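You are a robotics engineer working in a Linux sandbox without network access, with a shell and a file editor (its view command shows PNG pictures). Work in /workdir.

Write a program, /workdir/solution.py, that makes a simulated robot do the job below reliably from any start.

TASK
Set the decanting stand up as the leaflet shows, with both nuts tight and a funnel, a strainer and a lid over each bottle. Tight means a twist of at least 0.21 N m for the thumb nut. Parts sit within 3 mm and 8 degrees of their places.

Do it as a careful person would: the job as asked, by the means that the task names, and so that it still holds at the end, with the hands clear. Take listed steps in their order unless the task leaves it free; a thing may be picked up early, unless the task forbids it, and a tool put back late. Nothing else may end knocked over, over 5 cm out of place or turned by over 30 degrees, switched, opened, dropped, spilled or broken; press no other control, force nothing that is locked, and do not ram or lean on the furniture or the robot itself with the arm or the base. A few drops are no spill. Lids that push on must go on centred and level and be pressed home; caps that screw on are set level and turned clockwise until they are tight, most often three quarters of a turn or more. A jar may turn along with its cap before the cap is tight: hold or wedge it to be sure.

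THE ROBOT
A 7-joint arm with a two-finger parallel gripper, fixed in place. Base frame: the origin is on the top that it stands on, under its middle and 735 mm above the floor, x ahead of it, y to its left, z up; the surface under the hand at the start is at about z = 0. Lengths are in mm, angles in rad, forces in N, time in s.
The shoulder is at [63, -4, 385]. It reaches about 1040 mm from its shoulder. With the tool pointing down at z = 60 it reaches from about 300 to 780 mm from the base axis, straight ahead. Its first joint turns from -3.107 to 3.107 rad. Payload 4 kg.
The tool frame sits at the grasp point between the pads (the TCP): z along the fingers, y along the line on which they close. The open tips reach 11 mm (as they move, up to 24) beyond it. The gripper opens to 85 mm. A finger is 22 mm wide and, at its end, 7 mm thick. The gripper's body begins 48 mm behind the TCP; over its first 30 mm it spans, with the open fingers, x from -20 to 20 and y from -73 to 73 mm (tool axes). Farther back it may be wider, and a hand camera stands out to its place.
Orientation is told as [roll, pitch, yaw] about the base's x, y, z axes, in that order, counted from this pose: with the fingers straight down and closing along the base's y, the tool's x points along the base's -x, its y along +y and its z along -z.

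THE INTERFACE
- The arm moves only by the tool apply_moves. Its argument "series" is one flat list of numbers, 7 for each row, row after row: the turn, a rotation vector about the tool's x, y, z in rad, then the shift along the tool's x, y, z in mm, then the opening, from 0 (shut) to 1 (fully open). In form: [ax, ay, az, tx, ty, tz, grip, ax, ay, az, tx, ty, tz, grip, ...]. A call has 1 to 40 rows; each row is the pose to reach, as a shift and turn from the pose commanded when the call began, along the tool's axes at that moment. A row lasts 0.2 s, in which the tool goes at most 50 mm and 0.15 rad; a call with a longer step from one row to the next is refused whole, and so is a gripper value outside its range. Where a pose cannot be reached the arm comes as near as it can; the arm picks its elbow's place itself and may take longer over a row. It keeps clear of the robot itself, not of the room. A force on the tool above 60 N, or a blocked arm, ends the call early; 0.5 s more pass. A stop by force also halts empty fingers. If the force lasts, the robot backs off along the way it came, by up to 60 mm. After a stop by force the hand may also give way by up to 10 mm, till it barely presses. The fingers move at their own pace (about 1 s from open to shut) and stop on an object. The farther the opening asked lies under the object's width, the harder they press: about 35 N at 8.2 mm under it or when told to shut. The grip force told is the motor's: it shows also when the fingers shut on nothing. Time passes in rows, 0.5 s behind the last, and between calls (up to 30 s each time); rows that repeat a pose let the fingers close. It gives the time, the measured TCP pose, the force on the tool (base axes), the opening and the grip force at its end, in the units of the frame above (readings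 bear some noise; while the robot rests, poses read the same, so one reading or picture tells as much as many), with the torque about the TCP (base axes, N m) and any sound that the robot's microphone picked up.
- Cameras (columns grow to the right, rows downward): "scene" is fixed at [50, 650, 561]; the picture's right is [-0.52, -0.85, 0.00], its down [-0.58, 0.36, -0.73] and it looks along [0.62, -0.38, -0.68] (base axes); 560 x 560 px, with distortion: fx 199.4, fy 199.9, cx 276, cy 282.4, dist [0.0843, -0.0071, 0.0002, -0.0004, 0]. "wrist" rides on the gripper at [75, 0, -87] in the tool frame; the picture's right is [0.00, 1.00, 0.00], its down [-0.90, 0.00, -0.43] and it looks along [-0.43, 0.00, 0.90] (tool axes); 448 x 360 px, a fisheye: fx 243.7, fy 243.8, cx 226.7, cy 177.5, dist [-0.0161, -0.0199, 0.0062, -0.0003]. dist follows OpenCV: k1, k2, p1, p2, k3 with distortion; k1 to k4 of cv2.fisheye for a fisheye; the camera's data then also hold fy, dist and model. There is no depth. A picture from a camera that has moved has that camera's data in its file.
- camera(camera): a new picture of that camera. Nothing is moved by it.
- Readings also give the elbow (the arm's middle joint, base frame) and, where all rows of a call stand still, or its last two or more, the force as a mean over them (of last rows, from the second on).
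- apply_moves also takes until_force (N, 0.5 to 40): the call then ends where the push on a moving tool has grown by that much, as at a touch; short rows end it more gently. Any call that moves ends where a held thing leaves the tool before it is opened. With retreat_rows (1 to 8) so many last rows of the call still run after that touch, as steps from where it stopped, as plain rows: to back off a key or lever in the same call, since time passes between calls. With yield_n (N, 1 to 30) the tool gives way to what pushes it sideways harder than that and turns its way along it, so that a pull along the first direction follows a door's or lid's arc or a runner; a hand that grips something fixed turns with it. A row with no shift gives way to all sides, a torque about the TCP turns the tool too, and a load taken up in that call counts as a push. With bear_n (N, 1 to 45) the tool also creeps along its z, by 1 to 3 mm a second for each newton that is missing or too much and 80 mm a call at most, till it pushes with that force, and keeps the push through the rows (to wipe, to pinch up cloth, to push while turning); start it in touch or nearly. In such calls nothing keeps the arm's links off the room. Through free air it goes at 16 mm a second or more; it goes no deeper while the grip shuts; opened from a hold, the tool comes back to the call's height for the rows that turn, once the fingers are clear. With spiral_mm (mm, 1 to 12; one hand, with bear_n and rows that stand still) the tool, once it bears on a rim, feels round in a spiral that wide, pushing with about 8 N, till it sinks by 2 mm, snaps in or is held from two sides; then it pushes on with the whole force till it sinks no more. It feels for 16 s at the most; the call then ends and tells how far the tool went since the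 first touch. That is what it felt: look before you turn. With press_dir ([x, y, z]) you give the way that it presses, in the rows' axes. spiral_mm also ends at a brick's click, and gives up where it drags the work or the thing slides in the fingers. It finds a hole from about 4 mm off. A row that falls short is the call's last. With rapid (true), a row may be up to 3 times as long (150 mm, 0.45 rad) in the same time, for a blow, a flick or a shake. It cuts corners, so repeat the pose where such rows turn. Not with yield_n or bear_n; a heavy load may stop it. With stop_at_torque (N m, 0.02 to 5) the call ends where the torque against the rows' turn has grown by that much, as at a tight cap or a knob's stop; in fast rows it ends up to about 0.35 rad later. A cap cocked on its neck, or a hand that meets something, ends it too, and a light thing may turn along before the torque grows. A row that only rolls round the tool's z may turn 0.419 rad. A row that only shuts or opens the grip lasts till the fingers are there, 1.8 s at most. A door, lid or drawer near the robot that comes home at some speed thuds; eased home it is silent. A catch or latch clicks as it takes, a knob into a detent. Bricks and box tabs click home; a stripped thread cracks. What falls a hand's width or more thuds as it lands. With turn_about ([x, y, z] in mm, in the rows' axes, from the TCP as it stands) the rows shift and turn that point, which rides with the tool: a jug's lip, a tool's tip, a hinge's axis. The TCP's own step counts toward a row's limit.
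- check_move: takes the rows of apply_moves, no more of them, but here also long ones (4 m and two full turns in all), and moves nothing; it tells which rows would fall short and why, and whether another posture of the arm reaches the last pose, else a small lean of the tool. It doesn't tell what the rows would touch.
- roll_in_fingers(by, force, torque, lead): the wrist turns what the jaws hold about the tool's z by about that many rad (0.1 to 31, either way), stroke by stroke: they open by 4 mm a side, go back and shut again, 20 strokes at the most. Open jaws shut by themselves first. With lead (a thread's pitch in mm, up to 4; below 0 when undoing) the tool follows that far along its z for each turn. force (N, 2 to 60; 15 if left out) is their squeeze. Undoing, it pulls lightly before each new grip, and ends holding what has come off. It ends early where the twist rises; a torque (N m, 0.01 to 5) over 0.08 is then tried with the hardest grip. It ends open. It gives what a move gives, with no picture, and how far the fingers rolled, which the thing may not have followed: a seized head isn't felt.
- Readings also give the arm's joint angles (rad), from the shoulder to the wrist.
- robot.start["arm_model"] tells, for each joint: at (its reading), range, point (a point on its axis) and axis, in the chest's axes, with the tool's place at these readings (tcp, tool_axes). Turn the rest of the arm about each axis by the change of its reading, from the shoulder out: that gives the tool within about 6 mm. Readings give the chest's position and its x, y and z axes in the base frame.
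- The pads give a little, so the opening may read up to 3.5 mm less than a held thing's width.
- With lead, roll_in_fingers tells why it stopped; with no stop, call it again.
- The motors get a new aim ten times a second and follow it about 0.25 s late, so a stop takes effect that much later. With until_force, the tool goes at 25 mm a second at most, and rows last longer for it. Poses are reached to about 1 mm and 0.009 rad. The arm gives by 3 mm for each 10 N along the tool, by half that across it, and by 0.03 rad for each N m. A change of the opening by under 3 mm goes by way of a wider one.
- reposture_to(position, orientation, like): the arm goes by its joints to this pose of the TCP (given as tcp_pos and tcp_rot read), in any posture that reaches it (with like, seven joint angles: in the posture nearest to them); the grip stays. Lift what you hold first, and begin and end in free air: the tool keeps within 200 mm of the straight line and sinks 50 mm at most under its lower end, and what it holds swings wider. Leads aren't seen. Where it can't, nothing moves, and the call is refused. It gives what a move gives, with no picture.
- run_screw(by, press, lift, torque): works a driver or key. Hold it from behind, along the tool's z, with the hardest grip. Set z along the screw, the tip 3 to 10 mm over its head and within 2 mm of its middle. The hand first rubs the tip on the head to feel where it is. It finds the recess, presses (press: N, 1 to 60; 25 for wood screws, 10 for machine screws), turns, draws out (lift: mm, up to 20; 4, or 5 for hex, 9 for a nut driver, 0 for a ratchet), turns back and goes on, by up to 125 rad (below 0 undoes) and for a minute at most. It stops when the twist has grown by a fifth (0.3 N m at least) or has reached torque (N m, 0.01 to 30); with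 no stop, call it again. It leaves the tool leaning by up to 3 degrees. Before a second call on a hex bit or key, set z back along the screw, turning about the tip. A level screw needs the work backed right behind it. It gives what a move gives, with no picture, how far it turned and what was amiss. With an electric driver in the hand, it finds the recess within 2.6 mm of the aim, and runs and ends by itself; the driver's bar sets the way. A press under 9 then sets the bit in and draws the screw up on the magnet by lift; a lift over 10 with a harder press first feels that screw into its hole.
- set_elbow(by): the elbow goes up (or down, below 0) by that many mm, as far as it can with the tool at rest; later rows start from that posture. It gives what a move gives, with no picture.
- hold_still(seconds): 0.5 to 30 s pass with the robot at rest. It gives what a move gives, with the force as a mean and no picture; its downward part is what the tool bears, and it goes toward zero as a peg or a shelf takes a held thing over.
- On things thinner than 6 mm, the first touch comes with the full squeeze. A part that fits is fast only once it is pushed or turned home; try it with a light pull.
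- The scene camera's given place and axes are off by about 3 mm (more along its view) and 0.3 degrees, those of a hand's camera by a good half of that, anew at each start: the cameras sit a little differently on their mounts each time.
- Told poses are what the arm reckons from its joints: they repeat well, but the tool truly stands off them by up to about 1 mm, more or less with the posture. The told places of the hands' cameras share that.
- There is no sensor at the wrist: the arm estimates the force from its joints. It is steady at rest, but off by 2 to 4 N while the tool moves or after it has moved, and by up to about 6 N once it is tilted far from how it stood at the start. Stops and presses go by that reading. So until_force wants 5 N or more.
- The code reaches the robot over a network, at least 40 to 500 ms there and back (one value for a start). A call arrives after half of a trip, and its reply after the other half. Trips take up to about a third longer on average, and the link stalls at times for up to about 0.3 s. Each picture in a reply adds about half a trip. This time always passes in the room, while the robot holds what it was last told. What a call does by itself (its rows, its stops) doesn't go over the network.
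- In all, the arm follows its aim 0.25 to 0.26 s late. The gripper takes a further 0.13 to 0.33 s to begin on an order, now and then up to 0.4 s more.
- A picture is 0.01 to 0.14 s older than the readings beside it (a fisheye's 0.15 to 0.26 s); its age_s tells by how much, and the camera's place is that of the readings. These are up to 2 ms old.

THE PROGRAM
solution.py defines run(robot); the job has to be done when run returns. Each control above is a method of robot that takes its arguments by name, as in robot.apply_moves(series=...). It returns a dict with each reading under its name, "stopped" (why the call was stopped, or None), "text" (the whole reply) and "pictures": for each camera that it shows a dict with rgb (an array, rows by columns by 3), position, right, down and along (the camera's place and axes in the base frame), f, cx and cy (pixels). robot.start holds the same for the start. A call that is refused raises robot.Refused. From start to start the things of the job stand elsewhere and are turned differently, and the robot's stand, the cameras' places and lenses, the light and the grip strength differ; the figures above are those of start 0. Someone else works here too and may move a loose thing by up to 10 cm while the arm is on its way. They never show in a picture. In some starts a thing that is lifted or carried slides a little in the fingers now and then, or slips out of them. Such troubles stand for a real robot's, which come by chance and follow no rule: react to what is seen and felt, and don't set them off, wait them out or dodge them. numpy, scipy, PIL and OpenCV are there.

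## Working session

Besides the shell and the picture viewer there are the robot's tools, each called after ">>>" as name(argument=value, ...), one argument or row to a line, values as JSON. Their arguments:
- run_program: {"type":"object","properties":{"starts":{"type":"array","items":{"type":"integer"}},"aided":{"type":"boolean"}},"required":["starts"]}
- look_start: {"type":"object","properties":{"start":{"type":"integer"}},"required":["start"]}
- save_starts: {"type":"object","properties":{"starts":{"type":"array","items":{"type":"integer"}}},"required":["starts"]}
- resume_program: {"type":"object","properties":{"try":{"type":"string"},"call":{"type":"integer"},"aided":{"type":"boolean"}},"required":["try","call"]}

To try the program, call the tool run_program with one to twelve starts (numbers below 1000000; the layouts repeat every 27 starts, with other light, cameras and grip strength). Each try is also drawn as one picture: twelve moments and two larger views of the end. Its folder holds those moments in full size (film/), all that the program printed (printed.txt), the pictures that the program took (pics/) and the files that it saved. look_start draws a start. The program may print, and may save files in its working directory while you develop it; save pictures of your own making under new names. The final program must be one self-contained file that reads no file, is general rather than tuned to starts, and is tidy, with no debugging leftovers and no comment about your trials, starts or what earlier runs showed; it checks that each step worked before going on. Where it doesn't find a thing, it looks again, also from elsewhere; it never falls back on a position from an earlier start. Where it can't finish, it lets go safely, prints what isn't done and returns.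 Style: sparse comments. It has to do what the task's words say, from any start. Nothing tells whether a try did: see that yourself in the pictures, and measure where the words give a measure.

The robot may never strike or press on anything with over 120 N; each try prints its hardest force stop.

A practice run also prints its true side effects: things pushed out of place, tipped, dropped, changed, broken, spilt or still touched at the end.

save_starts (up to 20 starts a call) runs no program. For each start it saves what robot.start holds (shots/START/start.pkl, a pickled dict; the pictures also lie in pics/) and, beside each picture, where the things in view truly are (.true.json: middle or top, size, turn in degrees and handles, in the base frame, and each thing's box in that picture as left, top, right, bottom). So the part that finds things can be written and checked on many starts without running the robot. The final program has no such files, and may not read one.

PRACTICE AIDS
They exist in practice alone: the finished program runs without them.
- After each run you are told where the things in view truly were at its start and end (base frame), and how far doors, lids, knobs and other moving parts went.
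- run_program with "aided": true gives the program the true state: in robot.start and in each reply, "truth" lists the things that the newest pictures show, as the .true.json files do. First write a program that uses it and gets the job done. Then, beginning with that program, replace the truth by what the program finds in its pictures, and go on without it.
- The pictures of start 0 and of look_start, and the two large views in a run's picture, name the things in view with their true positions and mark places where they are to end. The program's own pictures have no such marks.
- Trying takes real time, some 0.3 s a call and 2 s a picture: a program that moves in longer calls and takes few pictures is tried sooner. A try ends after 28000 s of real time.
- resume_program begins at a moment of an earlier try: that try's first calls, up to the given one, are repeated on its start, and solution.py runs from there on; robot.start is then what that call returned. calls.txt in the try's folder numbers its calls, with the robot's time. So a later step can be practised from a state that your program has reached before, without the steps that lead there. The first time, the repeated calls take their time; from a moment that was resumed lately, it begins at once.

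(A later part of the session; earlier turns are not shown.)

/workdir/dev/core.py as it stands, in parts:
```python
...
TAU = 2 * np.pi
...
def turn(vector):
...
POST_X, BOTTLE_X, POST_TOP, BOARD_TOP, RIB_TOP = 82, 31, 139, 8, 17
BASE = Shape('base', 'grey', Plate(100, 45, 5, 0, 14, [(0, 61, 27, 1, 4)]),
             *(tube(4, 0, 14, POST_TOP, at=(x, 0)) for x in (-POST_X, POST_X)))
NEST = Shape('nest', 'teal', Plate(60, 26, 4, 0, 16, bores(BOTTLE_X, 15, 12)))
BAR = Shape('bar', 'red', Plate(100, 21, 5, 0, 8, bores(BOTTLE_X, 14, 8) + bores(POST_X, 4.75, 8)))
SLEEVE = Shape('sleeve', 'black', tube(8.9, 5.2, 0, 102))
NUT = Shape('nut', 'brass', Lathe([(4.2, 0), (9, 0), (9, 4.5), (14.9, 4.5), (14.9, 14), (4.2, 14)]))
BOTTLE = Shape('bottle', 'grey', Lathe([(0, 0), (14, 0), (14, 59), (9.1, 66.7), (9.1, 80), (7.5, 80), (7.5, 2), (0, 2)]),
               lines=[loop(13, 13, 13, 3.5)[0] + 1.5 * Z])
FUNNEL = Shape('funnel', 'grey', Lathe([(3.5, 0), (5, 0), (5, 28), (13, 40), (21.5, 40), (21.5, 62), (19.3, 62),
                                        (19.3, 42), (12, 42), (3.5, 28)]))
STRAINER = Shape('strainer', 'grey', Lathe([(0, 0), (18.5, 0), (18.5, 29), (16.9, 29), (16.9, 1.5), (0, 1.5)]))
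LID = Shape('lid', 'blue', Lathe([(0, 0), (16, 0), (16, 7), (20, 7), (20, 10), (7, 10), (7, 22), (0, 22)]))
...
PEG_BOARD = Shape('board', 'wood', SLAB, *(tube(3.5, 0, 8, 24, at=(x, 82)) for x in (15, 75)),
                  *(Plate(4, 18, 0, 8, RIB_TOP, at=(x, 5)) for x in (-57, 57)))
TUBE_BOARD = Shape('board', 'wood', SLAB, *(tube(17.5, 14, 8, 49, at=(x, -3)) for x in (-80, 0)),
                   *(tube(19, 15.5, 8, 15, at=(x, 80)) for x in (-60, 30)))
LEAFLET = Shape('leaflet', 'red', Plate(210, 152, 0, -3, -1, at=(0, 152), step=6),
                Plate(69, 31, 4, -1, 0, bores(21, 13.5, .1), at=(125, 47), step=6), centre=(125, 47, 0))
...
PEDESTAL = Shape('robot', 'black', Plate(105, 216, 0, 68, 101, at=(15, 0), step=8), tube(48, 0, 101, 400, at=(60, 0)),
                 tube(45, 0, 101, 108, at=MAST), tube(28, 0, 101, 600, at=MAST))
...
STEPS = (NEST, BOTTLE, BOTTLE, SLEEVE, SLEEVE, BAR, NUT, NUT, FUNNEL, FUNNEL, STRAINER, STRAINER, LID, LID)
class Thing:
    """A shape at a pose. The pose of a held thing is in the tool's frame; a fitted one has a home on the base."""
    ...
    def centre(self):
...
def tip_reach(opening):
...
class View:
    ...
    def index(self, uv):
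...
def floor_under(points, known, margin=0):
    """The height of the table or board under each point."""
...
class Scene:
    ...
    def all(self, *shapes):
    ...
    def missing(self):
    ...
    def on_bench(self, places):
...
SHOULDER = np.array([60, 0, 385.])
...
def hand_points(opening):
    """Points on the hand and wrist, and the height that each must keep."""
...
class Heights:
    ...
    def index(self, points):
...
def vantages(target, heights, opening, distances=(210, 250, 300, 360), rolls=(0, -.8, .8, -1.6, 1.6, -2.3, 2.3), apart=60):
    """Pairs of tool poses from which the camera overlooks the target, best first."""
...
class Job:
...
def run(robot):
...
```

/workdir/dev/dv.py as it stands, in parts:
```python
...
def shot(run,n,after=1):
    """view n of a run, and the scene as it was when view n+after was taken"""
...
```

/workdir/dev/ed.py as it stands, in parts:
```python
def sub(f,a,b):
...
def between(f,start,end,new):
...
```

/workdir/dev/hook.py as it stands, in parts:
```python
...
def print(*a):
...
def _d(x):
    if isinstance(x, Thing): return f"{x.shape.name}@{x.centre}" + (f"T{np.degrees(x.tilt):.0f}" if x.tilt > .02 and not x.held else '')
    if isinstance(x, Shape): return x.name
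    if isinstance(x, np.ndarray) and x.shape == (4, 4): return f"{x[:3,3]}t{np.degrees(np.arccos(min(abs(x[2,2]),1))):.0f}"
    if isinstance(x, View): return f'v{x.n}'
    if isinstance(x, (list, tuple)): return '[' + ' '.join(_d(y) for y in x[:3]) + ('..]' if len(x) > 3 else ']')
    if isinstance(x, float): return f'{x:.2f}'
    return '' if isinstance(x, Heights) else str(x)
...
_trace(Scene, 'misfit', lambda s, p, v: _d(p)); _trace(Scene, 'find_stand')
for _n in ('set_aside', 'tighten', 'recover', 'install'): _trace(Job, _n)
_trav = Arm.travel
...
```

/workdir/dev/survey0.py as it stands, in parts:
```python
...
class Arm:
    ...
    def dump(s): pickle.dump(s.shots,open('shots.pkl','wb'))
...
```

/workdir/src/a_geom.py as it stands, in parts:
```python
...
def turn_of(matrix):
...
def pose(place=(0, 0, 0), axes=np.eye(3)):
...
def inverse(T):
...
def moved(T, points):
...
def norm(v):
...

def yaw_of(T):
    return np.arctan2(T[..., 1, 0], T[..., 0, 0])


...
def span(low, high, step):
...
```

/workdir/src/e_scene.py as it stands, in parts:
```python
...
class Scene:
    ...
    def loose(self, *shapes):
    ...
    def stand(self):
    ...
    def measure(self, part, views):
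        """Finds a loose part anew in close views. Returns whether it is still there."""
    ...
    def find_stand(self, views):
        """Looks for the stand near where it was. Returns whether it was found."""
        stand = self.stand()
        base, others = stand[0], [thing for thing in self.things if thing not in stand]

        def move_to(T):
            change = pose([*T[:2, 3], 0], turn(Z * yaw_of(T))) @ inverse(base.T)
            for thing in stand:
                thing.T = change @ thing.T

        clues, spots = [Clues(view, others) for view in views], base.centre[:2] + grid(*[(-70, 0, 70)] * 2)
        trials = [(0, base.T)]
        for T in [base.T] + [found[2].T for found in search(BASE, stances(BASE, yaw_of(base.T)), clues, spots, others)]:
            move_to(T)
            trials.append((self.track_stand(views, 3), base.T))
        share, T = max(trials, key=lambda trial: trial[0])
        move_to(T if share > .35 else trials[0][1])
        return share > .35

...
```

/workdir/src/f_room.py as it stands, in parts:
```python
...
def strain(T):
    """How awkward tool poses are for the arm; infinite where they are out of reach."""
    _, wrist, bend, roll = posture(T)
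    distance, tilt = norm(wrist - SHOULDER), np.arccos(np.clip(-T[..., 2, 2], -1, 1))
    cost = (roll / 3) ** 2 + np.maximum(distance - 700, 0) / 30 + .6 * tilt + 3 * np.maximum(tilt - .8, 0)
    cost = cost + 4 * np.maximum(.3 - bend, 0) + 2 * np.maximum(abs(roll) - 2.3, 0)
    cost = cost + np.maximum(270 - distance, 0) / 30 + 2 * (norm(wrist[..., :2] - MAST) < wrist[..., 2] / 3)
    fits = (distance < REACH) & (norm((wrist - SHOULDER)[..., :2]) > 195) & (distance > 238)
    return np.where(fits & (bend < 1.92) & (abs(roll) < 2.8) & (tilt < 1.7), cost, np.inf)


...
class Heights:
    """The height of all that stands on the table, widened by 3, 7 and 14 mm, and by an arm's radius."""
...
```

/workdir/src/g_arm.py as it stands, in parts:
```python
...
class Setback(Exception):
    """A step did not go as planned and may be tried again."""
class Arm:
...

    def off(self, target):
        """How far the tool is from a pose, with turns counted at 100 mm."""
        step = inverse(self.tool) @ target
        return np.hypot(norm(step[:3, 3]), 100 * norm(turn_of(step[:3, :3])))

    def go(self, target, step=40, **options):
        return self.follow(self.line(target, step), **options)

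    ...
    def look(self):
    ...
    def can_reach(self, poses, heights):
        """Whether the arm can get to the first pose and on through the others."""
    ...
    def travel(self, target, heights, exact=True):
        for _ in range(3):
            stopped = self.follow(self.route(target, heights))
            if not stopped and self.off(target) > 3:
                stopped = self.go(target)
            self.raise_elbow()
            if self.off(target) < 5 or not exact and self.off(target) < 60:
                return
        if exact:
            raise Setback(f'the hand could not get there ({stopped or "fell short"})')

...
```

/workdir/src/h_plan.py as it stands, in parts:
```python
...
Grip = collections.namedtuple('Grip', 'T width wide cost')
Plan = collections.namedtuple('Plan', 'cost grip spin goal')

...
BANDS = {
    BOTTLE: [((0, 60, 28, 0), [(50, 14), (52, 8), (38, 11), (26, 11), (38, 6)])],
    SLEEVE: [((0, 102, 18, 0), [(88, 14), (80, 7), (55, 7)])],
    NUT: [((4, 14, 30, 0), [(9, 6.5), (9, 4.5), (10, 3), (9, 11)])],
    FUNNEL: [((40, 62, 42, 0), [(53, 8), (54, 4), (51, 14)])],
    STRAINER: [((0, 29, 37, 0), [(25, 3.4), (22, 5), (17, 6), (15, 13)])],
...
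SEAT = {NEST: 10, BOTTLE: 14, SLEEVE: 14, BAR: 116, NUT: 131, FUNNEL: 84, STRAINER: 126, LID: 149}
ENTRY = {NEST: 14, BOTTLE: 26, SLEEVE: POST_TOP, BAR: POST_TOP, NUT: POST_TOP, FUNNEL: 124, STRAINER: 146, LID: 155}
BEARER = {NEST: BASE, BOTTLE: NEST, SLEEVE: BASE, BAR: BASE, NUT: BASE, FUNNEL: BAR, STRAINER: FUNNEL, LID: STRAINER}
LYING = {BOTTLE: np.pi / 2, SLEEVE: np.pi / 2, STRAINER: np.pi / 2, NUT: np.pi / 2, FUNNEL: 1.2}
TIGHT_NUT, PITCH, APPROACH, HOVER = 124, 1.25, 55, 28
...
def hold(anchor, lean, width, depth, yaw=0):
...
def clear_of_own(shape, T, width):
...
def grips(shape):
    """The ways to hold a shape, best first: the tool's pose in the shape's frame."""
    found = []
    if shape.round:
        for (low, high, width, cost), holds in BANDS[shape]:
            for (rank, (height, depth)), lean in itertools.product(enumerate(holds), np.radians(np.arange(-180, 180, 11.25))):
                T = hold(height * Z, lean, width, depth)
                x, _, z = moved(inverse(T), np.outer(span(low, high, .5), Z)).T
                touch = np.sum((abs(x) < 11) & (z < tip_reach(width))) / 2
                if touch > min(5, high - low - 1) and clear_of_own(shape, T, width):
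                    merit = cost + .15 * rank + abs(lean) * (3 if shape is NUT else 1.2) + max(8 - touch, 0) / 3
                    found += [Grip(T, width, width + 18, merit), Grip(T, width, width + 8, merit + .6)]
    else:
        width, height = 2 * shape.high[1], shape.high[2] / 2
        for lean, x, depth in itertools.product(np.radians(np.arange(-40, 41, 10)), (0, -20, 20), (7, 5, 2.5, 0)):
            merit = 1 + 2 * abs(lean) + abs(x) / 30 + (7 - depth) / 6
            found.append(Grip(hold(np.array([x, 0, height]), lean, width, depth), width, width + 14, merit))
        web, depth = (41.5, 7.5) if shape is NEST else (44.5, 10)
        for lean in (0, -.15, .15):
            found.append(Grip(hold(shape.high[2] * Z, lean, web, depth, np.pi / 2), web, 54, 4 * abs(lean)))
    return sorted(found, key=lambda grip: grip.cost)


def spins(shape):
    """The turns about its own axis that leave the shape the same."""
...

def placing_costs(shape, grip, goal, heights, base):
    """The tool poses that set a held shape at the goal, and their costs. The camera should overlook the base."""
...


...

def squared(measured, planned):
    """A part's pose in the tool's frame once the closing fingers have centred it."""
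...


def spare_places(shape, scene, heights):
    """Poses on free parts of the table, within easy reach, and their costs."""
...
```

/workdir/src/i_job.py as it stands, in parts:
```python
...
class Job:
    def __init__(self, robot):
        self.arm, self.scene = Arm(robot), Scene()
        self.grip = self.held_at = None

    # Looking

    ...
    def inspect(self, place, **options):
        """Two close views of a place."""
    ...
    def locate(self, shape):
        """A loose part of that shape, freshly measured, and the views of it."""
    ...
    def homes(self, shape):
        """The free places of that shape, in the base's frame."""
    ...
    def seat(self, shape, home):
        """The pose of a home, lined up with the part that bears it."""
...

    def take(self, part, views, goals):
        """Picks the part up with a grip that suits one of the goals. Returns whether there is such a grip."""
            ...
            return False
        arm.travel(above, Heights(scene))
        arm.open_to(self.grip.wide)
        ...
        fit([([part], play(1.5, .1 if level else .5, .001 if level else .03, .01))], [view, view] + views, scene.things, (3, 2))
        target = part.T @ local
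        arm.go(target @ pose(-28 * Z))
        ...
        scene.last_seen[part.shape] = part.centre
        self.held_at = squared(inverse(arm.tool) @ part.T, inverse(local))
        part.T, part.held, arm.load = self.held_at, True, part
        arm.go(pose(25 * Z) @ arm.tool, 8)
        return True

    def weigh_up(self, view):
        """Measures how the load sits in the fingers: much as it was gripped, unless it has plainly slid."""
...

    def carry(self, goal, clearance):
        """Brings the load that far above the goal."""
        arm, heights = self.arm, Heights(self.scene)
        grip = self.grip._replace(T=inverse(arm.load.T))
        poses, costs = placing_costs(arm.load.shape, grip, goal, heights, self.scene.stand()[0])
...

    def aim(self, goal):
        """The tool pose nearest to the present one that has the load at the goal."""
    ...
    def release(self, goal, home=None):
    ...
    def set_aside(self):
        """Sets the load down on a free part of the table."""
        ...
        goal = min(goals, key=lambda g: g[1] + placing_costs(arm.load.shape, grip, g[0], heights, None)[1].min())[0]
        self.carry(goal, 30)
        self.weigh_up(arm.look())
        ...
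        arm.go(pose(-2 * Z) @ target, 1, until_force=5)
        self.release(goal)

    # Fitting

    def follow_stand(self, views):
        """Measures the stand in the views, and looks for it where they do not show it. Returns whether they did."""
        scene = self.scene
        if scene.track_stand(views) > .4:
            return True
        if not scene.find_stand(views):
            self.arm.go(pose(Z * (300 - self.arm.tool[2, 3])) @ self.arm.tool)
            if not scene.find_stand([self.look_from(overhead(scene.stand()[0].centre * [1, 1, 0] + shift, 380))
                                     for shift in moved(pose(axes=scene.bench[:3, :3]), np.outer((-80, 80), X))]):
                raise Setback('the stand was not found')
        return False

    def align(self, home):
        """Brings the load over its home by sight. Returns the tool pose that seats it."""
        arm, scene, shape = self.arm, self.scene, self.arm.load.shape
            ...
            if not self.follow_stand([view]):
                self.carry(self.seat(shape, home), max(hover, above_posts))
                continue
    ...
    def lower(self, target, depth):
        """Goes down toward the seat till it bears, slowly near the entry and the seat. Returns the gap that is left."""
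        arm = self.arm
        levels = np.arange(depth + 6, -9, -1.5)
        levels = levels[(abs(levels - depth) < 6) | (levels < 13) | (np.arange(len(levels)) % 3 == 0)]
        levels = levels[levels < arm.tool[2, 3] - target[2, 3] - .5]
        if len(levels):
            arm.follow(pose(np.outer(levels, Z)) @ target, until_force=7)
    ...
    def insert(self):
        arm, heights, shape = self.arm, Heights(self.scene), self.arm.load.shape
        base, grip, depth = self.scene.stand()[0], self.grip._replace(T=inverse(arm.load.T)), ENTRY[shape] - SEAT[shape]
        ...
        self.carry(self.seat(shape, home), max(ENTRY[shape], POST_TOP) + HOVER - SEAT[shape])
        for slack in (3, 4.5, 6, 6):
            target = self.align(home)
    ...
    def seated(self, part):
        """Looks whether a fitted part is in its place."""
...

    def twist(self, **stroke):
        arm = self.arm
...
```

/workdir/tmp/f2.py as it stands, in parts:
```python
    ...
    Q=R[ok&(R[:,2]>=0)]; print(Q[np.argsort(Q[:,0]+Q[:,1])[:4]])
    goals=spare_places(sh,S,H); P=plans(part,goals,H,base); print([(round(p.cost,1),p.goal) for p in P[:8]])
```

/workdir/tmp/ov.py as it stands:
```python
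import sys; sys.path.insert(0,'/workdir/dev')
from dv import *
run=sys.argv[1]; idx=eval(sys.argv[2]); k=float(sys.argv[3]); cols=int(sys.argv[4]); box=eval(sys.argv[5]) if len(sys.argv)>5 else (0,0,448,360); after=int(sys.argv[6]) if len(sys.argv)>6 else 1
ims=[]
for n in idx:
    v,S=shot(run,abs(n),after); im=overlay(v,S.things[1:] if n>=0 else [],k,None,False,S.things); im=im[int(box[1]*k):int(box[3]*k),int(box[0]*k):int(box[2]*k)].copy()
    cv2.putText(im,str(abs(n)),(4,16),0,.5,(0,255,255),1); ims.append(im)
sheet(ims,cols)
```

```bash
cd /workdir; grep -E " c(7[0-9]|8[0-9]|9[0-9]|1[0-3][0-9]) " runs/020_start5/log.txt | cut -c7-240; echo; grep -E " c(39[0-9]|4[0-4][0-9]) " runs/020_start10/log.txt | cut -c7-240
```

```text
c73 t167] track_stand [v24 v25] -> 0.75 [276.2 314.7  -0.3] 4.6
c73 t167] misfit nest@[276.2 314.7  18. ] [v24 v25] -> [0.87 0.41 -0.28] nest@[276.6 314.9  17.3]
c73 t167] install nest -> nest@[276.6 314.9  18. ] 
c77 t175] measure bottle@[382.9 339.6  26.9]T70 [v26 v27] -> True bottle@[382.4 338.1  25.1]T73 0.55
c80 t183] set_elbow None [391.0, 350.3, 95.8] F [-0.4, -0.3, -1.2]
c86 t194] take bottle@[382.4 338.1  25.1]T73 [v26 v27] [[[245.7 312.4  14. ]t0 0] [[307.5 317.4  14. ]t0 0]] -> True tool [387.8 340.9  66.7]t12 o28.0 lean79 q[0.681, 0.997, -0.236, 1.511, 0.281, 0.881, 2.168]
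c89 t200] set_elbow None [247.2, 294.7, 208.3] F [2.8, 1.5, -1.2]
c90 t206] weigh_up v29 -> None [-38.4   0.2  24.8]t79 0.61 [-0.8  0.2 -0.3]
c90 t206] track_stand [v29] -> 0.21 [275.8 314.3  -0.3] 4.4
c90 t206] track_stand [v29] 3 -> 0.22 [275.6 314.1  -0. ] 4.3
c90 t206] track_stand [v29] 3 -> 0.33 [226.  394.3  -0. ] 4.6
c90 t206] track_stand [v29] 3 -> 0.45 [346.4 410.3   0. ] -82.1
c90 t206] find_stand [v29] -> True 
c90 t206] install bottle SETBACK the bottle cannot be set down as it is held
c90 t206] PRINT Setback: the bottle cannot be set down as it is held
c91 t206] weigh_up v30 -> None [-38.4   0.2  24.8]t79 0.61 [-0.8  0.2 -0.3]
c95 t219] weigh_up v31 -> None [-38.5   0.   25.2]t79 0.45 [-0.8  0.   0.1]
c100 t229] set_aside  -> None 
c103 t233] recover  -> None 
c105 t240] set_elbow None [513.2, 33.5, 134.1] F [-0.5, -0.3, -1.6]
c108 t244] measure bottle@[540. 100.  14.]T90 [v32 v33] -> True bottle@[539.7  98.4  14.3]T91 0.59
c116 t260] take bottle@[539.7  98.4  14.3]T91 [v32 v33] [[[342.3 440.6  14. ]t0 0] [[350.8 379.2  14. ]t0 0]] -> True tool [528.7  95.6  51.1]t46 o28.0 lean45 q[-0.112, 1.232, -0.375, 2.398, -0.122, -1.262, 0.408]
c119 t268] set_elbow None [339.3, 383.7, 217.3] F [0.3, -3.0, -2.0]
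c120 t271] weigh_up v35 -> None [24.6  0.6 48.9]t43 0.61 SLID
c120 t271] track_stand [v35] -> 0.26 [347.3 410.    0. ] -80.7
c120 t271] track_stand [v35] 3 -> 0.27 [347.7 408.9  -0. ] -80.2
c120 t271] track_stand [v35] 3 -> 0.83 [276.2 314.8  -0. ] 4.2
c120 t271] track_stand [v35] 3 -> 0.35 [289.1 407.   -0. ] -55.2
c120 t271] track_stand [v35] 3 -> 0.33 [317.7 515.3  -0. ] -7.2
c120 t271] track_stand [v35] 3 -> 0.32 [337.9 403.3   0. ] -77.8
c120 t271] track_stand [v35] 3 -> 0.38 [260.6 489.8   0. ] -21.4
c120 t271] find_stand [v35] -> True 
c123 t276] weigh_up v36 -> None [26.4 -0.1 44.4]t44 0.68 SLID
c123 t276] track_stand [v36] -> 0.84 [275.8 314.5  -0. ] 4.5
c126 t280] weigh_up v37 -> None [26.   0.  44.3]t44 0.45 [-0.4  0.1 -0. ]
c126 t280] track_stand [v37] -> 0.66 [275.8 315.1  -0. ] 4.7
c128 t286] feel_in [300.3 327.9  64. ]t44 12 3 -> True bottle 1.7 err [-1.5 -0.2 -0.9]
c135 t297] track_stand [v38 v39] -> 0.73 [275.7 314.6  -0. ] 4.7
c135 t297] misfit bottle@[306.9 317.6  54. ] [v38 v39] -> [0.72 1.01 1.07] bottle@[306.8 318.1  55. ]
c135 t297] install bottle -> bottle@[306.8 318.1  54. ] 
c139 t302] measure bottle@[376.2 443.3  40. ] [v40 v41] -> True bottle@[376.4 442.4  40.2] 0.58

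c392 t1132] measure strainer@[750.8 -17.3  14.5] [v100 v101] -> True strainer@[750.6 -18.2  14.3] 0.55
c392 t1132] take strainer@[750.6 -18.2  14.3] [v100 v101] [[[377.2  -1.3 126. ]t0 0]] -> False tool [778.7 -25.9 151. ]t25 o84.7 lean0 q[-0.197, 1.096, 0.009, 0.953, -0.489, 0.955, -1.168]
c400 t1150] take strainer@[750.6 -18.2  14.3] [v100 v101] [[[ 440. -280.    0.]t0 0] [[ 451.7 -288.6   18.5]t90 4] [[280. 400.   0.]t0 0]..] -> True tool [751.4 -21.3  63.9]t11 o36.7 lean11 q[-0.08, 1.314, 0.14, 0.661, -0.351, 1.213, 
c401 t1150] weigh_up v103 -> None [ 4.2 -0.1 39.6]t11 0.63 [-0.2 -0.1  0.2]
c404 t1158] weigh_up v104 -> None [ 4.5 -0.1 39.6]t11 0.54 [ 0.2 -0.1  0.2]
c409 t1168] set_aside  -> None 
c413 t1174] measure strainer@[ 440.  -280.    14.5] [v105 v106] -> True strainer@[ 440.6 -279.4   14.6] 0.58
c421 t1188] take strainer@[ 440.6 -279.4   14.6] [v105 v106] [[[377.2  -1.3 126. ]t0 0]] -> True tool [ 440.1 -280.1   68.8]t0 o36.3 lean0 q[-0.599, 0.873, 0.058, 1.773, -0.086, 0.497, 0.009]
c421 t1188] install strainer SETBACK the strainer cannot be set down as it is held
c421 t1188] PRINT Setback: the strainer cannot be set down as it is held
c422 t1188] weigh_up v108 -> None [-0.1 -0.1 43.7]t0 0.61 [ 0.  -0.1  0.3]
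c426 t1199] weigh_up v109 -> None [-0.2 -0.1 43.7]t0 0.64 [-0.  -0.1  0.3]
c431 t1209] set_aside  -> None 
c434 t1213] recover  -> None 
c438 t1218] measure strainer@[280.  400.   14.5] [v110 v111] -> True strainer@[280.3 400.1  14.8] 0.59
c446 t1232] take strainer@[280.3 400.1  14.8] [v110 v111] [[[377.2  -1.3 126. ]t0 0]] -> True tool [280.3 400.1  69.9]t0 o36.3 lean0 q[0.843, 0.892, -0.335, 1.82, 0.536, 0.517, -0.489]
c449 t1238] weigh_up v113 -> None [ 0.1  0.  44.4]t0 0.68 [-0.1  0.   0.2]
c449 t1238] track_stand [v113] -> 0.69 [354.5 -23.7  -0.3] -133.4
```

```bash
cd /workdir; export OPENBLAS_NUM_THREADS=1; python3 tmp/ov.py 020_start5 '[29,-29]' 1.4 2 '(0,0,448,360)' 0; grep -h track_stand runs/020*/log.txt | awk '{for(i=1;i<=NF;i++) if($i=="->") print $(i+1)}' | sort -n | awk '{a[int($1*20)]++} END{for(k=0;k<20;k++) if(a[k]) printf "%.2f:%d ", k/20,a[k]}'; echo; grep -h misfit runs/020*/log.txt | sed -E 's/.*misfit ([a-z]+)@.*-> \[([^]]*)\].*/\1 \2/' | awk '{n[$1]++; if(!($1 in s)||$2<s[$1])s[$1]=$2; if($3>b[$1])b[$1]=$3; if($4>c[$1])c[$1]=$4} END{for(k in n) print k,n[k],s[k],b[k],c[k]}'; grep -h roll_in runs/020_start{5,8}/log.txt | cut -c1-110
```

```text
0.20:2 0.25:2 0.30:3 0.35:2 0.45:1 0.55:2 0.60:13 0.65:59 0.70:102 0.75:49 0.80:16 0.85:1 
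funnel 12 0.64 1.36 0.67
strainer 12 0.62 2.62 2.01
nut 24 0.59 1.23 2.16
lid 21 0.70 2.36 0.98
nest 7 0.82 0.63 0.46
bottle 13 0.59 1.58 1.83
bar 6 0.76 0.40 1.05
sleeve 12 0.78 0.97 0.89
[ 644 c266 t532] roll_in_fingers 12.008 [194.3, 308.2, 154.1] 42.9 None 
[ 711 c268 t584] roll_in_fingers 12.008 [194.0, 307.9, 152.4] 41.9 None 
[ 789 c270 t646] roll_in_fingers 12.008 [194.6, 308.2, 149.8] 41.9 None 
[ 815 c272 t706] roll_in_fingers 2.251 [194.3, 308.5, 149.1] 41.9 the twist at the wrist rose to the torque as
[ 830 c274 t725] roll_in_fingers 0.017 [194.2, 307.5, 149.8] 41.9 the twist at the wrist rose to the torque as
[ 848 c275 t737] roll_in_fingers 0.349 [194.0, 307.5, 149.7] 42.9 None 
[ 971 c314 t820] roll_in_fingers 12.008 [357.8, 321.0, 154.5] 41.9 None 
[1042 c316 t872] roll_in_fingers 12.008 [358.0, 321.1, 152.6] 41.9 None 
[1127 c318 t933] roll_in_fingers 12.008 [357.6, 321.0, 151.2] 41.9 None 
[1154 c320 t995] roll_in_fingers 1.885 [357.8, 321.1, 149.0] 41.9 the twist at the wrist rose to the torque as
[1171 c322 t1013] roll_in_fingers 0.017 [357.5, 321.2, 149.3] 41.9 the twist at the wrist rose to the torque a
[1190 c323 t1026] roll_in_fingers 0.349 [357.6, 321.2, 148.5] 41.9 None 
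[ 671 c289 t492] roll_in_fingers 12.008 [255.6, 270.1, 155.2] 45.2 None 
[ 729 c291 t544] roll_in_fingers 12.008 [255.5, 269.7, 151.8] 45.2 None 
[ 804 c293 t605] roll_in_fingers 12.008 [254.9, 270.3, 149.8] 45.2 None 
[ 828 c295 t667] roll_in_fingers 2.112 [255.4, 269.6, 151.4] 45.2 the twist at the wrist rose to the torque as
[ 842 c297 t686] roll_in_fingers 0.017 [255.4, 269.7, 149.2] 42.0 the twist at the wrist rose to the torque as
[ 850 c298 t698] roll_in_fingers 0.349 [254.9, 270.2, 148.9] 42.0 None 
[ 966 c334 t761] roll_in_fingers 12.008 [418.9, 278.4, 154.9] 42.0 None 
[1033 c336 t813] roll_in_fingers 12.008 [419.1, 278.8, 153.4] 42.3 None 
[1120 c338 t873] roll_in_fingers 12.008 [419.1, 279.0, 149.3] 42.0 None 
[1146 c340 t934] roll_in_fingers 1.885 [419.2, 279.1, 149.2] 42.0 the twist at the wrist rose to the torque as
[1162 c342 t951] roll_in_fingers 0.017 [419.3, 279.2, 149.6] 42.0 the twist at the wrist rose to the torque as
[1170 c343 t964] roll_in_fingers 0.349 [419.5, 279.1, 150.1] 42.0 None 
```

View /workdir/tmp/a.png

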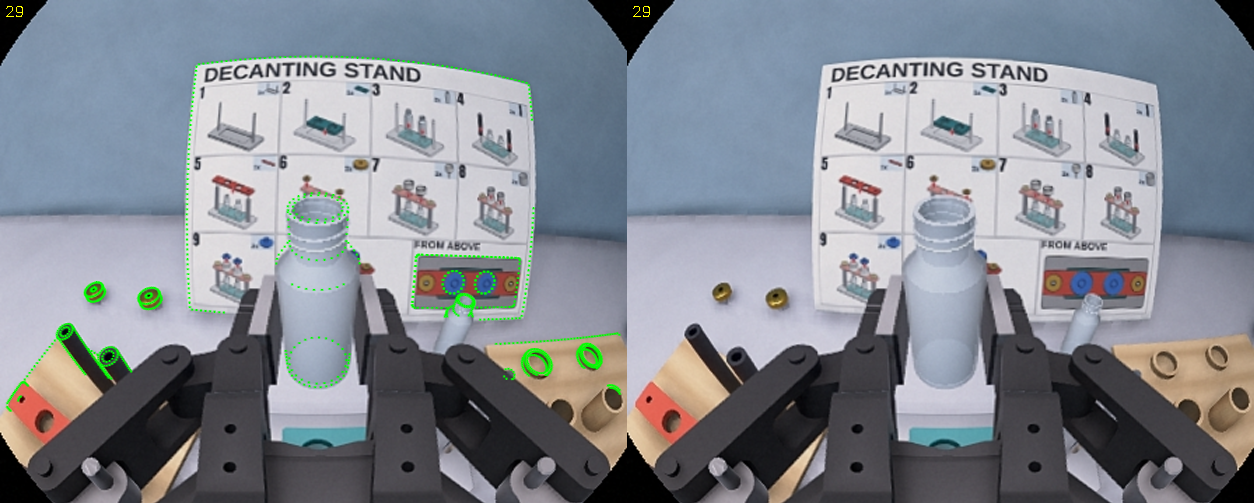

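```bash
cd /workdir; cat dev/ed.py; cp -r src tmp/src_020; python3 - <<'E'
import sys; sys.path.insert(0,'dev')
from ed import *
sub('src/a_geom.py','''def yaw_of(T):''','''def apart(one, other):
    """How far two poses are apart, with turns counted at 100 mm."""
    step = inverse(one) @ other
    return np.hypot(norm(step[:3, 3]), 100 * norm(turn_of(step[:3, :3])))


def yaw_of(T):''')
between('src/g_arm.py','    def off(self, target):','    def go(self','''    def off(self, target):
        return apart(self.tool, target)

''')
sub('src/f_room.py','''2 * np.maximum(abs(roll) - 2.3, 0)''','''2 * np.maximum(abs(roll) - 2.3, 0) + 10 * np.maximum(abs(roll) - 2.75, 0)''')
sub('src/f_room.py','''(abs(roll) < 2.8)''','''(abs(roll) < 3)''')
sub('src/h_plan.py',"""Plan = collections.namedtuple('Plan', 'cost grip spin goal')""","""Plan = collections.namedtuple('Plan', 'cost grip T')""")
sub('src/h_plan.py','''NUT: np.pi / 2, FUNNEL: 1.2}''','''NUT: np.pi / 2, FUNNEL: 1.2, LID: .9}''')
between('src/h_plan.py','''        for (low, high, width, cost), holds in BANDS[shape]:''','''    else:
        width, height''','''        leans = np.radians(np.arange(-180, 180, 11.25))
        for (low, high, width, cost), holds in BANDS[shape]:
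            for (rank, (height, depth)), lean, side in itertools.product(enumerate(holds), leans, (0, -7, 7)):
                T = hold(height * Z, lean, width, depth) @ pose(side * X)
                x, _, z = moved(inverse(T), np.outer(span(low, high, .5), Z)).T
                touch = np.sum((abs(x) < 11) & (z < tip_reach(width))) / 2
                if touch > min(5, high - low - 1) and clear_of_own(shape, T, width):
                    merit = cost + .15 * rank + abs(side) / 7 + abs(lean) * (3 if shape is NUT else 1.2) + max(8 - touch, 0) / 3
                    found += [Grip(T, width, width + 18, merit), Grip(T, width, width + 8, merit + .6)]
''')
sub('src/h_plan.py','''(0, -20, 20), (7, 5, 2.5, 0)):''','''(0, -20, 20, -45, 45), (7, 5, 2.5, 0)):''')
sub('src/h_plan.py','''np.radians(np.arange(-40, 41, 10))''','''np.radians(np.arange(-50, 51, 10))''')
sub('src/h_plan.py','''        for lean in (0, -.15, .15):''','''        for lean in (0, -.15, .15, -.3, .3):''')
between('src/h_plan.py','def placing_costs(','def squared(','''def placing_costs(shape, grip, goal, heights, base=None):
    """The tool poses that set a held shape at the goal, and their costs. The camera should overlook the base."""
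    poses = goal @ spins(shape) @ grip.T
    costs = heights.cost(poses, grip.width, release_width(grip)) + strain(pose(Z * 90) @ poses) / 3
    if base:
        costs += norm((moved(poses, 60 * X) - base.centre)[:, :2]) / 200 + 30 * np.maximum(poses[:, 2, 2] + .55, 0)
    return poses, costs


def release_width(grip):
    return min(grip.wide, grip.width + 9)


def plans(part, goals, heights, base=None, limit=np.inf):
    """Ways to take the part and set it at one of the goals, which are (pose, cost)."""
    found, turned = [], spins(part.shape)
    for grip in grips(part.shape):
        if grip.cost > limit or len(found) > 24 and grip.cost > min(plan.cost for plan in found) - .5:
            break
        taking = heights.cost(part.T @ turned @ grip.T, grip.wide, grip.width)
        if np.isfinite(taking).any():
            placing = min(extra + placing_costs(part.shape, grip, T, heights, base)[1].min() for T, extra in goals)
            costs = grip.cost + taking + placing
            found += [Plan(costs[k], grip, turned[k] @ grip.T) for k in np.argsort(costs)[:8:2] if costs[k] < limit]
    return found


def obstacles(part, scene):
    """The loose parts around one that cannot be gripped, the likeliest to be in the way first."""
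    near = sorted((thing for thing in scene.loose(*STEPS) if thing is not part and norm(thing.centre - part.centre) < 190),
                  key=lambda thing: norm(thing.centre - part.centre))
    goals = spare_places(part.shape, scene, Heights(scene, [part]))
    for count in range(1, len(near) + 1):
        if plans(part, goals, Heights(scene, [part, *near[:count]])):
            return near[:count][::-1]
    return near


''')
between('src/i_job.py','    def take(self, part, views, goals):','        arm.travel(above, Heights(scene))','''    def choose(self, part, goals, **demands):
        """The best plan that the arm can carry out, shunning grips like those that have failed."""
        heights, shunned = Heights(self.scene, [part]), list(self.failed_grips)
        options = plans(part, goals, heights, **demands)
        for _ in range(min(len(options), 12)):
            options.sort(key=lambda plan: plan.cost + sum(2 / (1 + (apart(part.T @ plan.T, T) / 40) ** 2) for T in shunned))
            plan = options.pop(0)
            target = part.T @ plan.T
            if self.arm.can_reach([target @ pose(-APPROACH * Z), target], heights):
                return plan
            shunned.append(target)

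    def take(self, part, views, plan):
        arm, scene = self.arm, self.scene
        self.grip, above = plan.grip, part.T @ plan.T @ pose(-APPROACH * Z)
        self.failed_grips.append(part.T @ plan.T)
''')
sub('src/i_job.py','target = part.T @ local','target = part.T @ plan.T')
sub('src/i_job.py','inverse(local))','inverse(plan.T))')
sub('src/i_job.py','''        arm.go(pose(25 * Z) @ arm.tool, 8)
        return True
''','''        arm.go(pose(25 * Z) @ arm.tool, 8)
        self.failed_grips.pop()
''')
sub('src/i_job.py','''        self.grip = self.held_at = None
''','''        self.grip = self.held_at = None
        self.failed_grips = []
''')
between('src/i_job.py','    def carry(self, goal, clearance):','    def aim(self','''    def ways_down(self, goal, base=None):
        """Tool poses that have the load at the goal, and their costs; at a price, it may be let go a little too high."""
        load, heights = self.arm.load, Heights(self.scene)
        grip = self.grip._replace(T=inverse(load.T))
        ways = [placing_costs(load.shape, grip, pose(Z * short) @ goal, heights, base) for short in (0, 2, 6)]
        return ways[0][0], np.min([costs + price for (_, costs), price in zip(ways, (0, 1, 5))], 0)

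    def carry(self, goal, clearance, base=None):
        """Brings the load that far above the goal."""
        arm, heights = self.arm, Heights(self.scene)
        poses, costs = self.ways_down(goal, base)
        for k in np.argsort(costs)[:24:2 if arm.load.shape.round else 1]:
            above = pose(Z * clearance) @ poses[k]
            if np.isfinite(costs[k]) and arm.can_reach([above, poses[k]], heights):
                return arm.travel(above, heights)
        raise Setback(f'the {arm.load.shape.name} cannot be set down as it is held')

''')
between('src/i_job.py','''        arm, heights = self.arm, Heights(self.scene)
        self.weigh_up(arm.look())''','''        self.carry(goal, 30)''','''        arm = self.arm
        self.weigh_up(arm.look())
        goals = spare_places(arm.load.shape, self.scene, Heights(self.scene))
        goal, _ = min(goals, key=lambda goal: goal[1] + self.ways_down(goal[0])[1].min())
''')
sub('src/i_job.py','''        self.release(goal)

''','''        self.release(goal)

    def shift(self, part, views):
        """Moves a loose part to a free place. Returns whether it could be gripped for that."""
        plan = self.choose(part, spare_places(part.shape, self.scene, Heights(self.scene, [part])))
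        if plan:
            self.take(part, views, plan)
            self.set_aside()
        return bool(plan)

    def make_room(self, part):
        for thing in obstacles(part, self.scene):
            views = self.inspect(thing.centre)
            if not self.scene.measure(thing, views) or self.shift(thing, views):
                return
        raise Setback(f'there is no way to grip the {part.shape.name}')

''')
sub('src/i_job.py','self.carry(self.seat(shape, home), max(hover, above_posts))','self.carry(self.seat(shape, home), max(hover, above_posts), scene.stand()[0])')
between('src/i_job.py','''        arm, heights, shape = self.arm, Heights(self.scene), self.arm.load.shape''','''        for slack in (3''','''        arm, shape = self.arm, self.arm.load.shape
        base, depth = self.scene.stand()[0], ENTRY[shape] - SEAT[shape]
        home = min(self.homes(shape), key=lambda T: self.ways_down(self.seat(shape, T), base)[1].min())
        self.carry(self.seat(shape, home), max(ENTRY[shape], POST_TOP) + HOVER - SEAT[shape], base)
''')
between('src/i_job.py','''        for _ in range(3):
            part, views = self.locate(shape)''','''    def twist(''','''        for _ in range(5):
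            part, views = self.locate(shape)
            seats = [(self.seat(shape, home), 0) for home in self.homes(shape)]
            plan = self.choose(part, seats, base=self.scene.stand()[0], limit=8)
            if plan:
                self.take(part, views, plan)
                self.insert()
                if self.seated(part):
                    return part
                part.home = None
                raise Setback(f'the {shape.name} is not seated')
            if not self.shift(part, views):
                self.make_room(part)
        raise Setback(f'no grip was found to fit the {shape.name}')

''')
sub('src/e_scene.py','''        move_to(T if share > .35 else trials[0][1])
        return share > .35''','''        move_to(T if share > .52 else trials[0][1])
        return share > .52''')
sub('dev/hook.py',"('set_aside', 'tighten', 'recover', 'install')","('set_aside', 'tighten', 'recover', 'install', 'make_room')")
sub('dev/hook.py',"    if isinstance(x, Shape): return x.name","    if isinstance(x, Shape): return x.name\n    if isinstance(x, Plan): return f'plan{x.cost:.1f}'")
E
python3 dev/build.py hook; export OPENBLAS_NUM_THREADS=1; sed -i 's/print(\[(round(p.cost,1),p.goal) for p in P\[:8\]\])/print(sorted(round(float(p.cost),1) for p in P)[:8], [t.shape.name for t in obstacles(part,S)])/' tmp/f2.py; time python3 tmp/f2.py
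```

```text
def sub(f,a,b):
    f='/workdir/'+f; s=open(f).read(); assert s.count(a)==1,(f,a[:60],s.count(a)); open(f,'w').write(s.replace(a,b))
def between(f,start,end,new):
    f='/workdir/'+f; s=open(f).read(); assert s.count(start)==1,(f,start,s.count(start)); i=s.index(start); j=s.index(end,i+len(start)) if end else len(s); open(f,'w').write(s[:i]+new+s[j:])
1661 lines
020_start12 [187.4  399.97  14.57] [-0.    0.25  0.97] bench [364.12 433.2    0.  ] 1.8193387316123857 in bench [-177.68  -27.6    14.57]
450 reachable 448 clear 2 both 2
[[  0.6    4.24   6.67   8.59   6.02  54.     0.     2.16  30.28]
 [  1.2    3.27   1.05  17.19   2.62  54.     0.     4.27  29.79]
 [  0.     4.84  -8.     0.    14.61  54.     0.     0.    30.44]
 [  1.2    0.39 -22.69  17.19   2.62  54.    -0.    -4.27  29.79]
 [  4.71   0.42 -54.53  30.    32.66  66.    55.14   0.    25.57]]
[[ 1.2   3.27  1.05 17.19  2.62 54.    0.    4.27 29.79]
 [ 0.6   4.24  6.67  8.59  6.02 54.    0.    2.16 30.28]]
[6.2, 6.5] ['sleeve']
020_start14 [787.26 419.89  15.53] [-0.02  0.32  0.95] bench [374.83 433.42   0.  ] 1.6554959776171387 in bench [411.86 -25.44  15.53]
18072 reachable 1764 clear 2950 both 226
[[  2.48   1.51  15.59  56.25  37.87  32.    14.79   0.    35.3 ]
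 [  2.48   1.4   15.59  56.25  37.87  32.   -14.79   0.    35.3 ]
 [  3.08   1.4   15.51  56.25  37.87  22.   -14.79   0.    35.3 ]
 [  3.08   1.51  15.51  56.25  37.87  22.    14.79   0.    35.3 ]
 [  2.33   1.53  15.35  56.25  37.87  32.    13.54   0.    35.47]]
[[ 2.09  0.37 12.38 45.   33.07 32.   -9.87  0.   37.77]
 [ 2.09  0.38 11.44 45.   36.06 32.   -9.87  0.   37.77]
 [ 2.09  0.4  13.46 45.   30.4  32.   -9.87  0.   37.77]
 [ 2.09  0.44 10.68 45.   39.24 32.   -9.87  0.   37.77]]
[3.8, 3.9, 3.9, 4.0, 4.0, 4.2, 4.2, 4.3] []
020_start24 [707.4  368.06  13.98] [ 1.    0.08 -0.  ] bench [238.86 483.07   0.  ] -0.2533578588910303 in bench [ 469.04 -112.94   13.98]
33264 reachable 7744 clear 154 both 94
[[  5.26   1.14   6.29 146.25  56.25  36.   -15.45   0.    27.48]
 [  4.66   1.14   6.29 146.25  56.25  46.   -15.45   0.    27.48]
 [  4.43   0.5    5.88 135.    45.    46.   -17.2    0.    30.7 ]
 [  5.03   0.5    5.88 135.    45.    36.   -17.2    0.    30.7 ]
 [  4.79   0.56   3.94 123.75  33.75  36.   -18.3    0.    34.19]]
[[  2.57   0.15   0.02 101.25  11.25  46.   -12.09   0.    23.59]
 [  2.72   0.15   1.27 101.25  11.25  46.   -17.     0.    34.62]
 [  2.72   0.17   1.4  101.25  15.06  46.   -17.     0.    34.62]
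 [  2.96   0.3    1.67 112.5   22.5   46.   -16.01   0.    31.37]]
[9.7, 10.3, 10.4, 10.4, 10.7, 10.7, 10.7, 10.8] ['lid']
real	1m20.708s
user	1m5.051s
sys	0m0.367s
```

```bash
cd /workdir; export OPENBLAS_NUM_THREADS=1; cat > tmp/f4.py <<'E'
import sys; sys.path.insert(0,'/workdir/dev')
from dv import *
import cProfile,pstats
print(len(hand_points(46)[0]))
for sh in set(STEPS): t=time.time(); print(sh.name,len(grips(sh)),round(time.time()-t,1))
v,S=shot('020_start24',46); sh=BOTTLE
part=min(S.loose(sh),key=lambda t:norm(t.centre[:2]-(707,368)))
def f():
    H=Heights(S,[part]); goals=spare_places(sh,S,H); P=plans(part,goals,H)
    vantages(part.centre,H,85)
cProfile.run('f()','tmp/prof'); pstats.Stats('tmp/prof').sort_stats('cumtime').print_stats(14)
E
python3 tmp/f4.py | grep -v '^$' | cut -c1-150
```

```text
4570
nut 768 0.1
sleeve 508 0.1
nest 225 0.0
bar 225 0.0
bottle 924 0.1
lid 502 0.0
funnel 558 0.1
strainer 768 0.1
Thu Dec 24 00:47:11 2026    tmp/prof
         804523 function calls (804139 primitive calls) in 3.739 seconds
   Ordered by: cumulative time
   List reduced from 166 to 14 due to restriction <14>
   ncalls  tottime  percall  cumtime  percall filename:lineno(function)
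        1    0.000    0.000    3.739    3.739 {built-in method builtins.exec}
        1    0.001    0.001    3.739    3.739 <string>:1(<module>)
        1    0.000    0.000    3.739    3.739 /workdir/tmp/f4.py:8(f)
        1    0.023    0.023    3.574    3.574 /workdir/dev/core.py:1151(plans)
     1308    0.024    0.000    3.336    0.003 /workdir/dev/core.py:928(cost)
      918    0.034    0.000    2.826    0.003 /workdir/dev/core.py:922(hand_gaps)
      918    1.434    0.002    2.438    0.003 /workdir/dev/core.py:916(gaps)
  661/277    0.003    0.000    1.134    0.004 {built-in method builtins.min}
      448    0.002    0.000    1.130    0.003 /workdir/dev/core.py:1159(<genexpr>)
      384    0.011    0.000    1.126    0.003 /workdir/dev/core.py:1138(placing_costs)
     2611    0.149    0.000    0.766    0.000 /workdir/dev/core.py:859(posture)
     1693    0.117    0.000    0.684    0.000 /workdir/dev/core.py:872(strain)
     3646    0.588    0.000    0.600    0.000 /workdir/dev/core.py:36(moved)
     1947    0.010    0.000    0.420    0.000 /workdir/dev/core.py:912(index)
```

```bash
cd /workdir; export OPENBLAS_NUM_THREADS=1; cat > tmp/mc.py <<'E'
import sys,glob; sys.path.insert(0,'/workdir/dev')
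from dv import *
rng=np.random.default_rng(int(sys.argv[1])); N=int(sys.argv[2])
files=sorted(glob.glob('/workdir/tmp/det_*.pkl'))
REST={NEST:[0],BAR:[0],BOTTLE:[0,90,90,90],SLEEVE:[90],NUT:[0,180,180,90],FUNNEL:[180,62,62],STRAINER:[0,90,180],LID:[0,143]}
J=Job.__new__(Job)
def scene(f):
    S=Scene(); S.things=[Thing(getattr(core,n.upper()) if n!='robot' else PEDESTAL,T) if n!='board' else None for n,T in pickle.load(open(f,'rb'))]
    S.things=[t if t else Thing(TUBE_BOARD if T[0,3]>330 else PEG_BOARD,T) for t,(n,T) in zip(S.things,pickle.load(open(f,'rb')))]
    L=S.all(LEAFLET)[0]; S.bench=pose(L.T[:3,3]*[1,1,0],turn(Z*yaw_of(L.T))); return S
def best(P): return min(P,key=lambda p:p.cost) if P else None
def shift(S,part):
    H=Heights(S,[part]); goals=spare_places(part.shape,S,H); p=best(plans(part,goals,H))
    if not p: return None
    g=min(goals,key=lambda g:g[1]+placing_costs(part.shape,p.grip,g[0],H)[1].min())[0]
    part.T=g if not(part.shape is LID and g[2,2]<.9) else pose(g[:3,3]*[1,1,0]); return p
for it in range(N):
    f=files[rng.integers(len(files))]; S=scene(f); J.scene=S
    if S.missing(): continue
    k=rng.integers(14); base=S.all(BASE)[0]
    for sh in STEPS[:k]:
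        t=S.loose(sh)[0]; home=J.homes(sh)[0]; t.T=base.T@home@pose(Z*(-7 if sh is NUT else 0)); t.home=home
    sh=STEPS[k]; part=S.loose(sh)[rng.integers(len(S.loose(sh)))]; H=Heights(S,[part]); origin=part.centre
    for _ in range(200):
        s=rng.uniform(0,.85); c=(origin*(1-s)+base.centre*s+rng.normal(0,60,3))*[1,1,0]; tilt=rng.choice(REST[sh])
        R=turn(Z*rng.uniform(0,TAU))@turn(Y*np.radians(tilt)); T=pose(c-R@sh.centre,R); pts=moved(T,sh.skin); fl=floor_under(c,S.things)
        T[2,3]+=fl-pts[:,2].min(); pts=moved(T,sh.skin)
        if S.on_bench(c) and (pts[:,2]-H.levels[0][H.index(pts)]).min()>-.5 and norm((c-SHOULDER)[:2])<860: break
    else: continue
    part.T=T; out=[]; T0=T.copy(); st=dict(things=[(next(k for k,v in vars(core).items() if v is t.shape and k.isupper()),t.T.copy(),t.home) for t in S.things],bench=S.bench,k=S.things.index(part))
    for r in range(5):
        p=best(plans(part,[(J.seat(sh,h),0) for h in J.homes(sh)],Heights(S,[part]),base,8))
        if p: out.append(f'fit{p.cost:.1f}'); break
        p=shift(S,part)
        if p: out.append(f'shift{p.cost:.1f}T{np.degrees(part.tilt):.0f}'); continue
        for t in obstacles(part,S):
            if shift(S,t): out.append('clear-'+t.shape.name); break
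        else: out.append('NOGRIP'); break
    else: out.append('LOOP')
    ok=out[-1].startswith('fit')
    if not ok: pickle.dump(st,open(f'/workdir/tmp/mc_{sys.argv[1]}_{it}.pkl','wb'))
    print('ok ' if ok else 'BAD',it,f[-8:-4],sh.name,tilt,moved(T0,sh.centre).round(),' '.join(out),flush=True)
E
rm -f tmp/mc_*.pkl; (timeout 550 python3 tmp/mc.py 1 150 > tmp/mc1.txt 2>&1 &  timeout 550 python3 tmp/mc.py 2 150 > tmp/mc2.txt 2>&1; wait); cat tmp/mc1.txt tmp/mc2.txt | awk '{k=$4" "$5; n[k]++; if($1=="BAD")b[k]++} END{for(k in n) print k,n[k],b[k]+0}' | sort | tr '\n' ';'; grep -h BAD tmp/mc[12].txt | cut -c1-150; tail -2 tmp/mc1.txt
```

```text
bar 0 7 1;bottle 0 2 0;bottle 90 10 0;funnel 180 7 5;funnel 62 4 0;lid 0 2 0;lid 143 8 6;nest 0 5 0;nut 0 2 0;nut 180 3 3;nut 90 3 0;sleeve 90 9 4;strainer 0 7 0;strainer 180 3 0;strainer 90 2 0;BAD 3 rt26 funnel 180 [792.  64.  31.] clear-strainer NOGRIP
BAD 7 rt14 nut 180 [ -0. 462.   7.] NOGRIP
BAD 14 rt21 funnel 180 [466. 187.  31.] clear-strainer NOGRIP
BAD 17 art8 bar 0 [182. 212.  12.] NOGRIP
BAD 24 art8 lid 143 [581.  95.  13.] NOGRIP
BAD 28 art8 nut 180 [285. 364.   7.] clear-lid NOGRIP
BAD 32 rt12 sleeve 90 [143. 331.  17.] clear-bar shift8.9T90 shift6.1T90 shift6.1T90 shift6.1T90 LOOP
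BAD 33 art7 sleeve 90 [288. 201.   9.] shift6.7T90 shift6.1T90 shift6.1T90 shift6.1T90 shift6.1T90 LOOP
BAD 35 rt10 lid 143 [376. -92.  13.] NOGRIP
BAD 3 art6 nut 180 [-206.  281.    7.] NOGRIP
BAD 4 rt10 sleeve 90 [311.  52.   9.] shift10.2T90 shift6.1T90 shift6.1T90 shift6.1T90 shift6.1T90 LOOP
BAD 6 rt21 funnel 180 [465.  90.  31.] clear-strainer clear-strainer clear-strainer clear-strainer clear-strainer LOOP
BAD 8 rt13 lid 143 [299. 196.  13.] NOGRIP
BAD 9 rt12 lid 143 [493. 218.  13.] NOGRIP
BAD 10 rt14 lid 143 [604. 131.  13.] NOGRIP
BAD 16 rt21 funnel 180 [409.  74.  31.] NOGRIP
BAD 24 rt21 sleeve 90 [153. 229.  17.] clear-lid clear-bar NOGRIP
BAD 30 art8 lid 143 [268. 395.  13.] NOGRIP
BAD 35 rt24 funnel 180 [343. 260.  31.] clear-strainer clear-strainer clear-funnel NOGRIP
BAD 35 rt10 lid 143 [376. -92.  13.] NOGRIP
ok  36 rt17 nest 0 [149. 434.  16.] fit3.4
```

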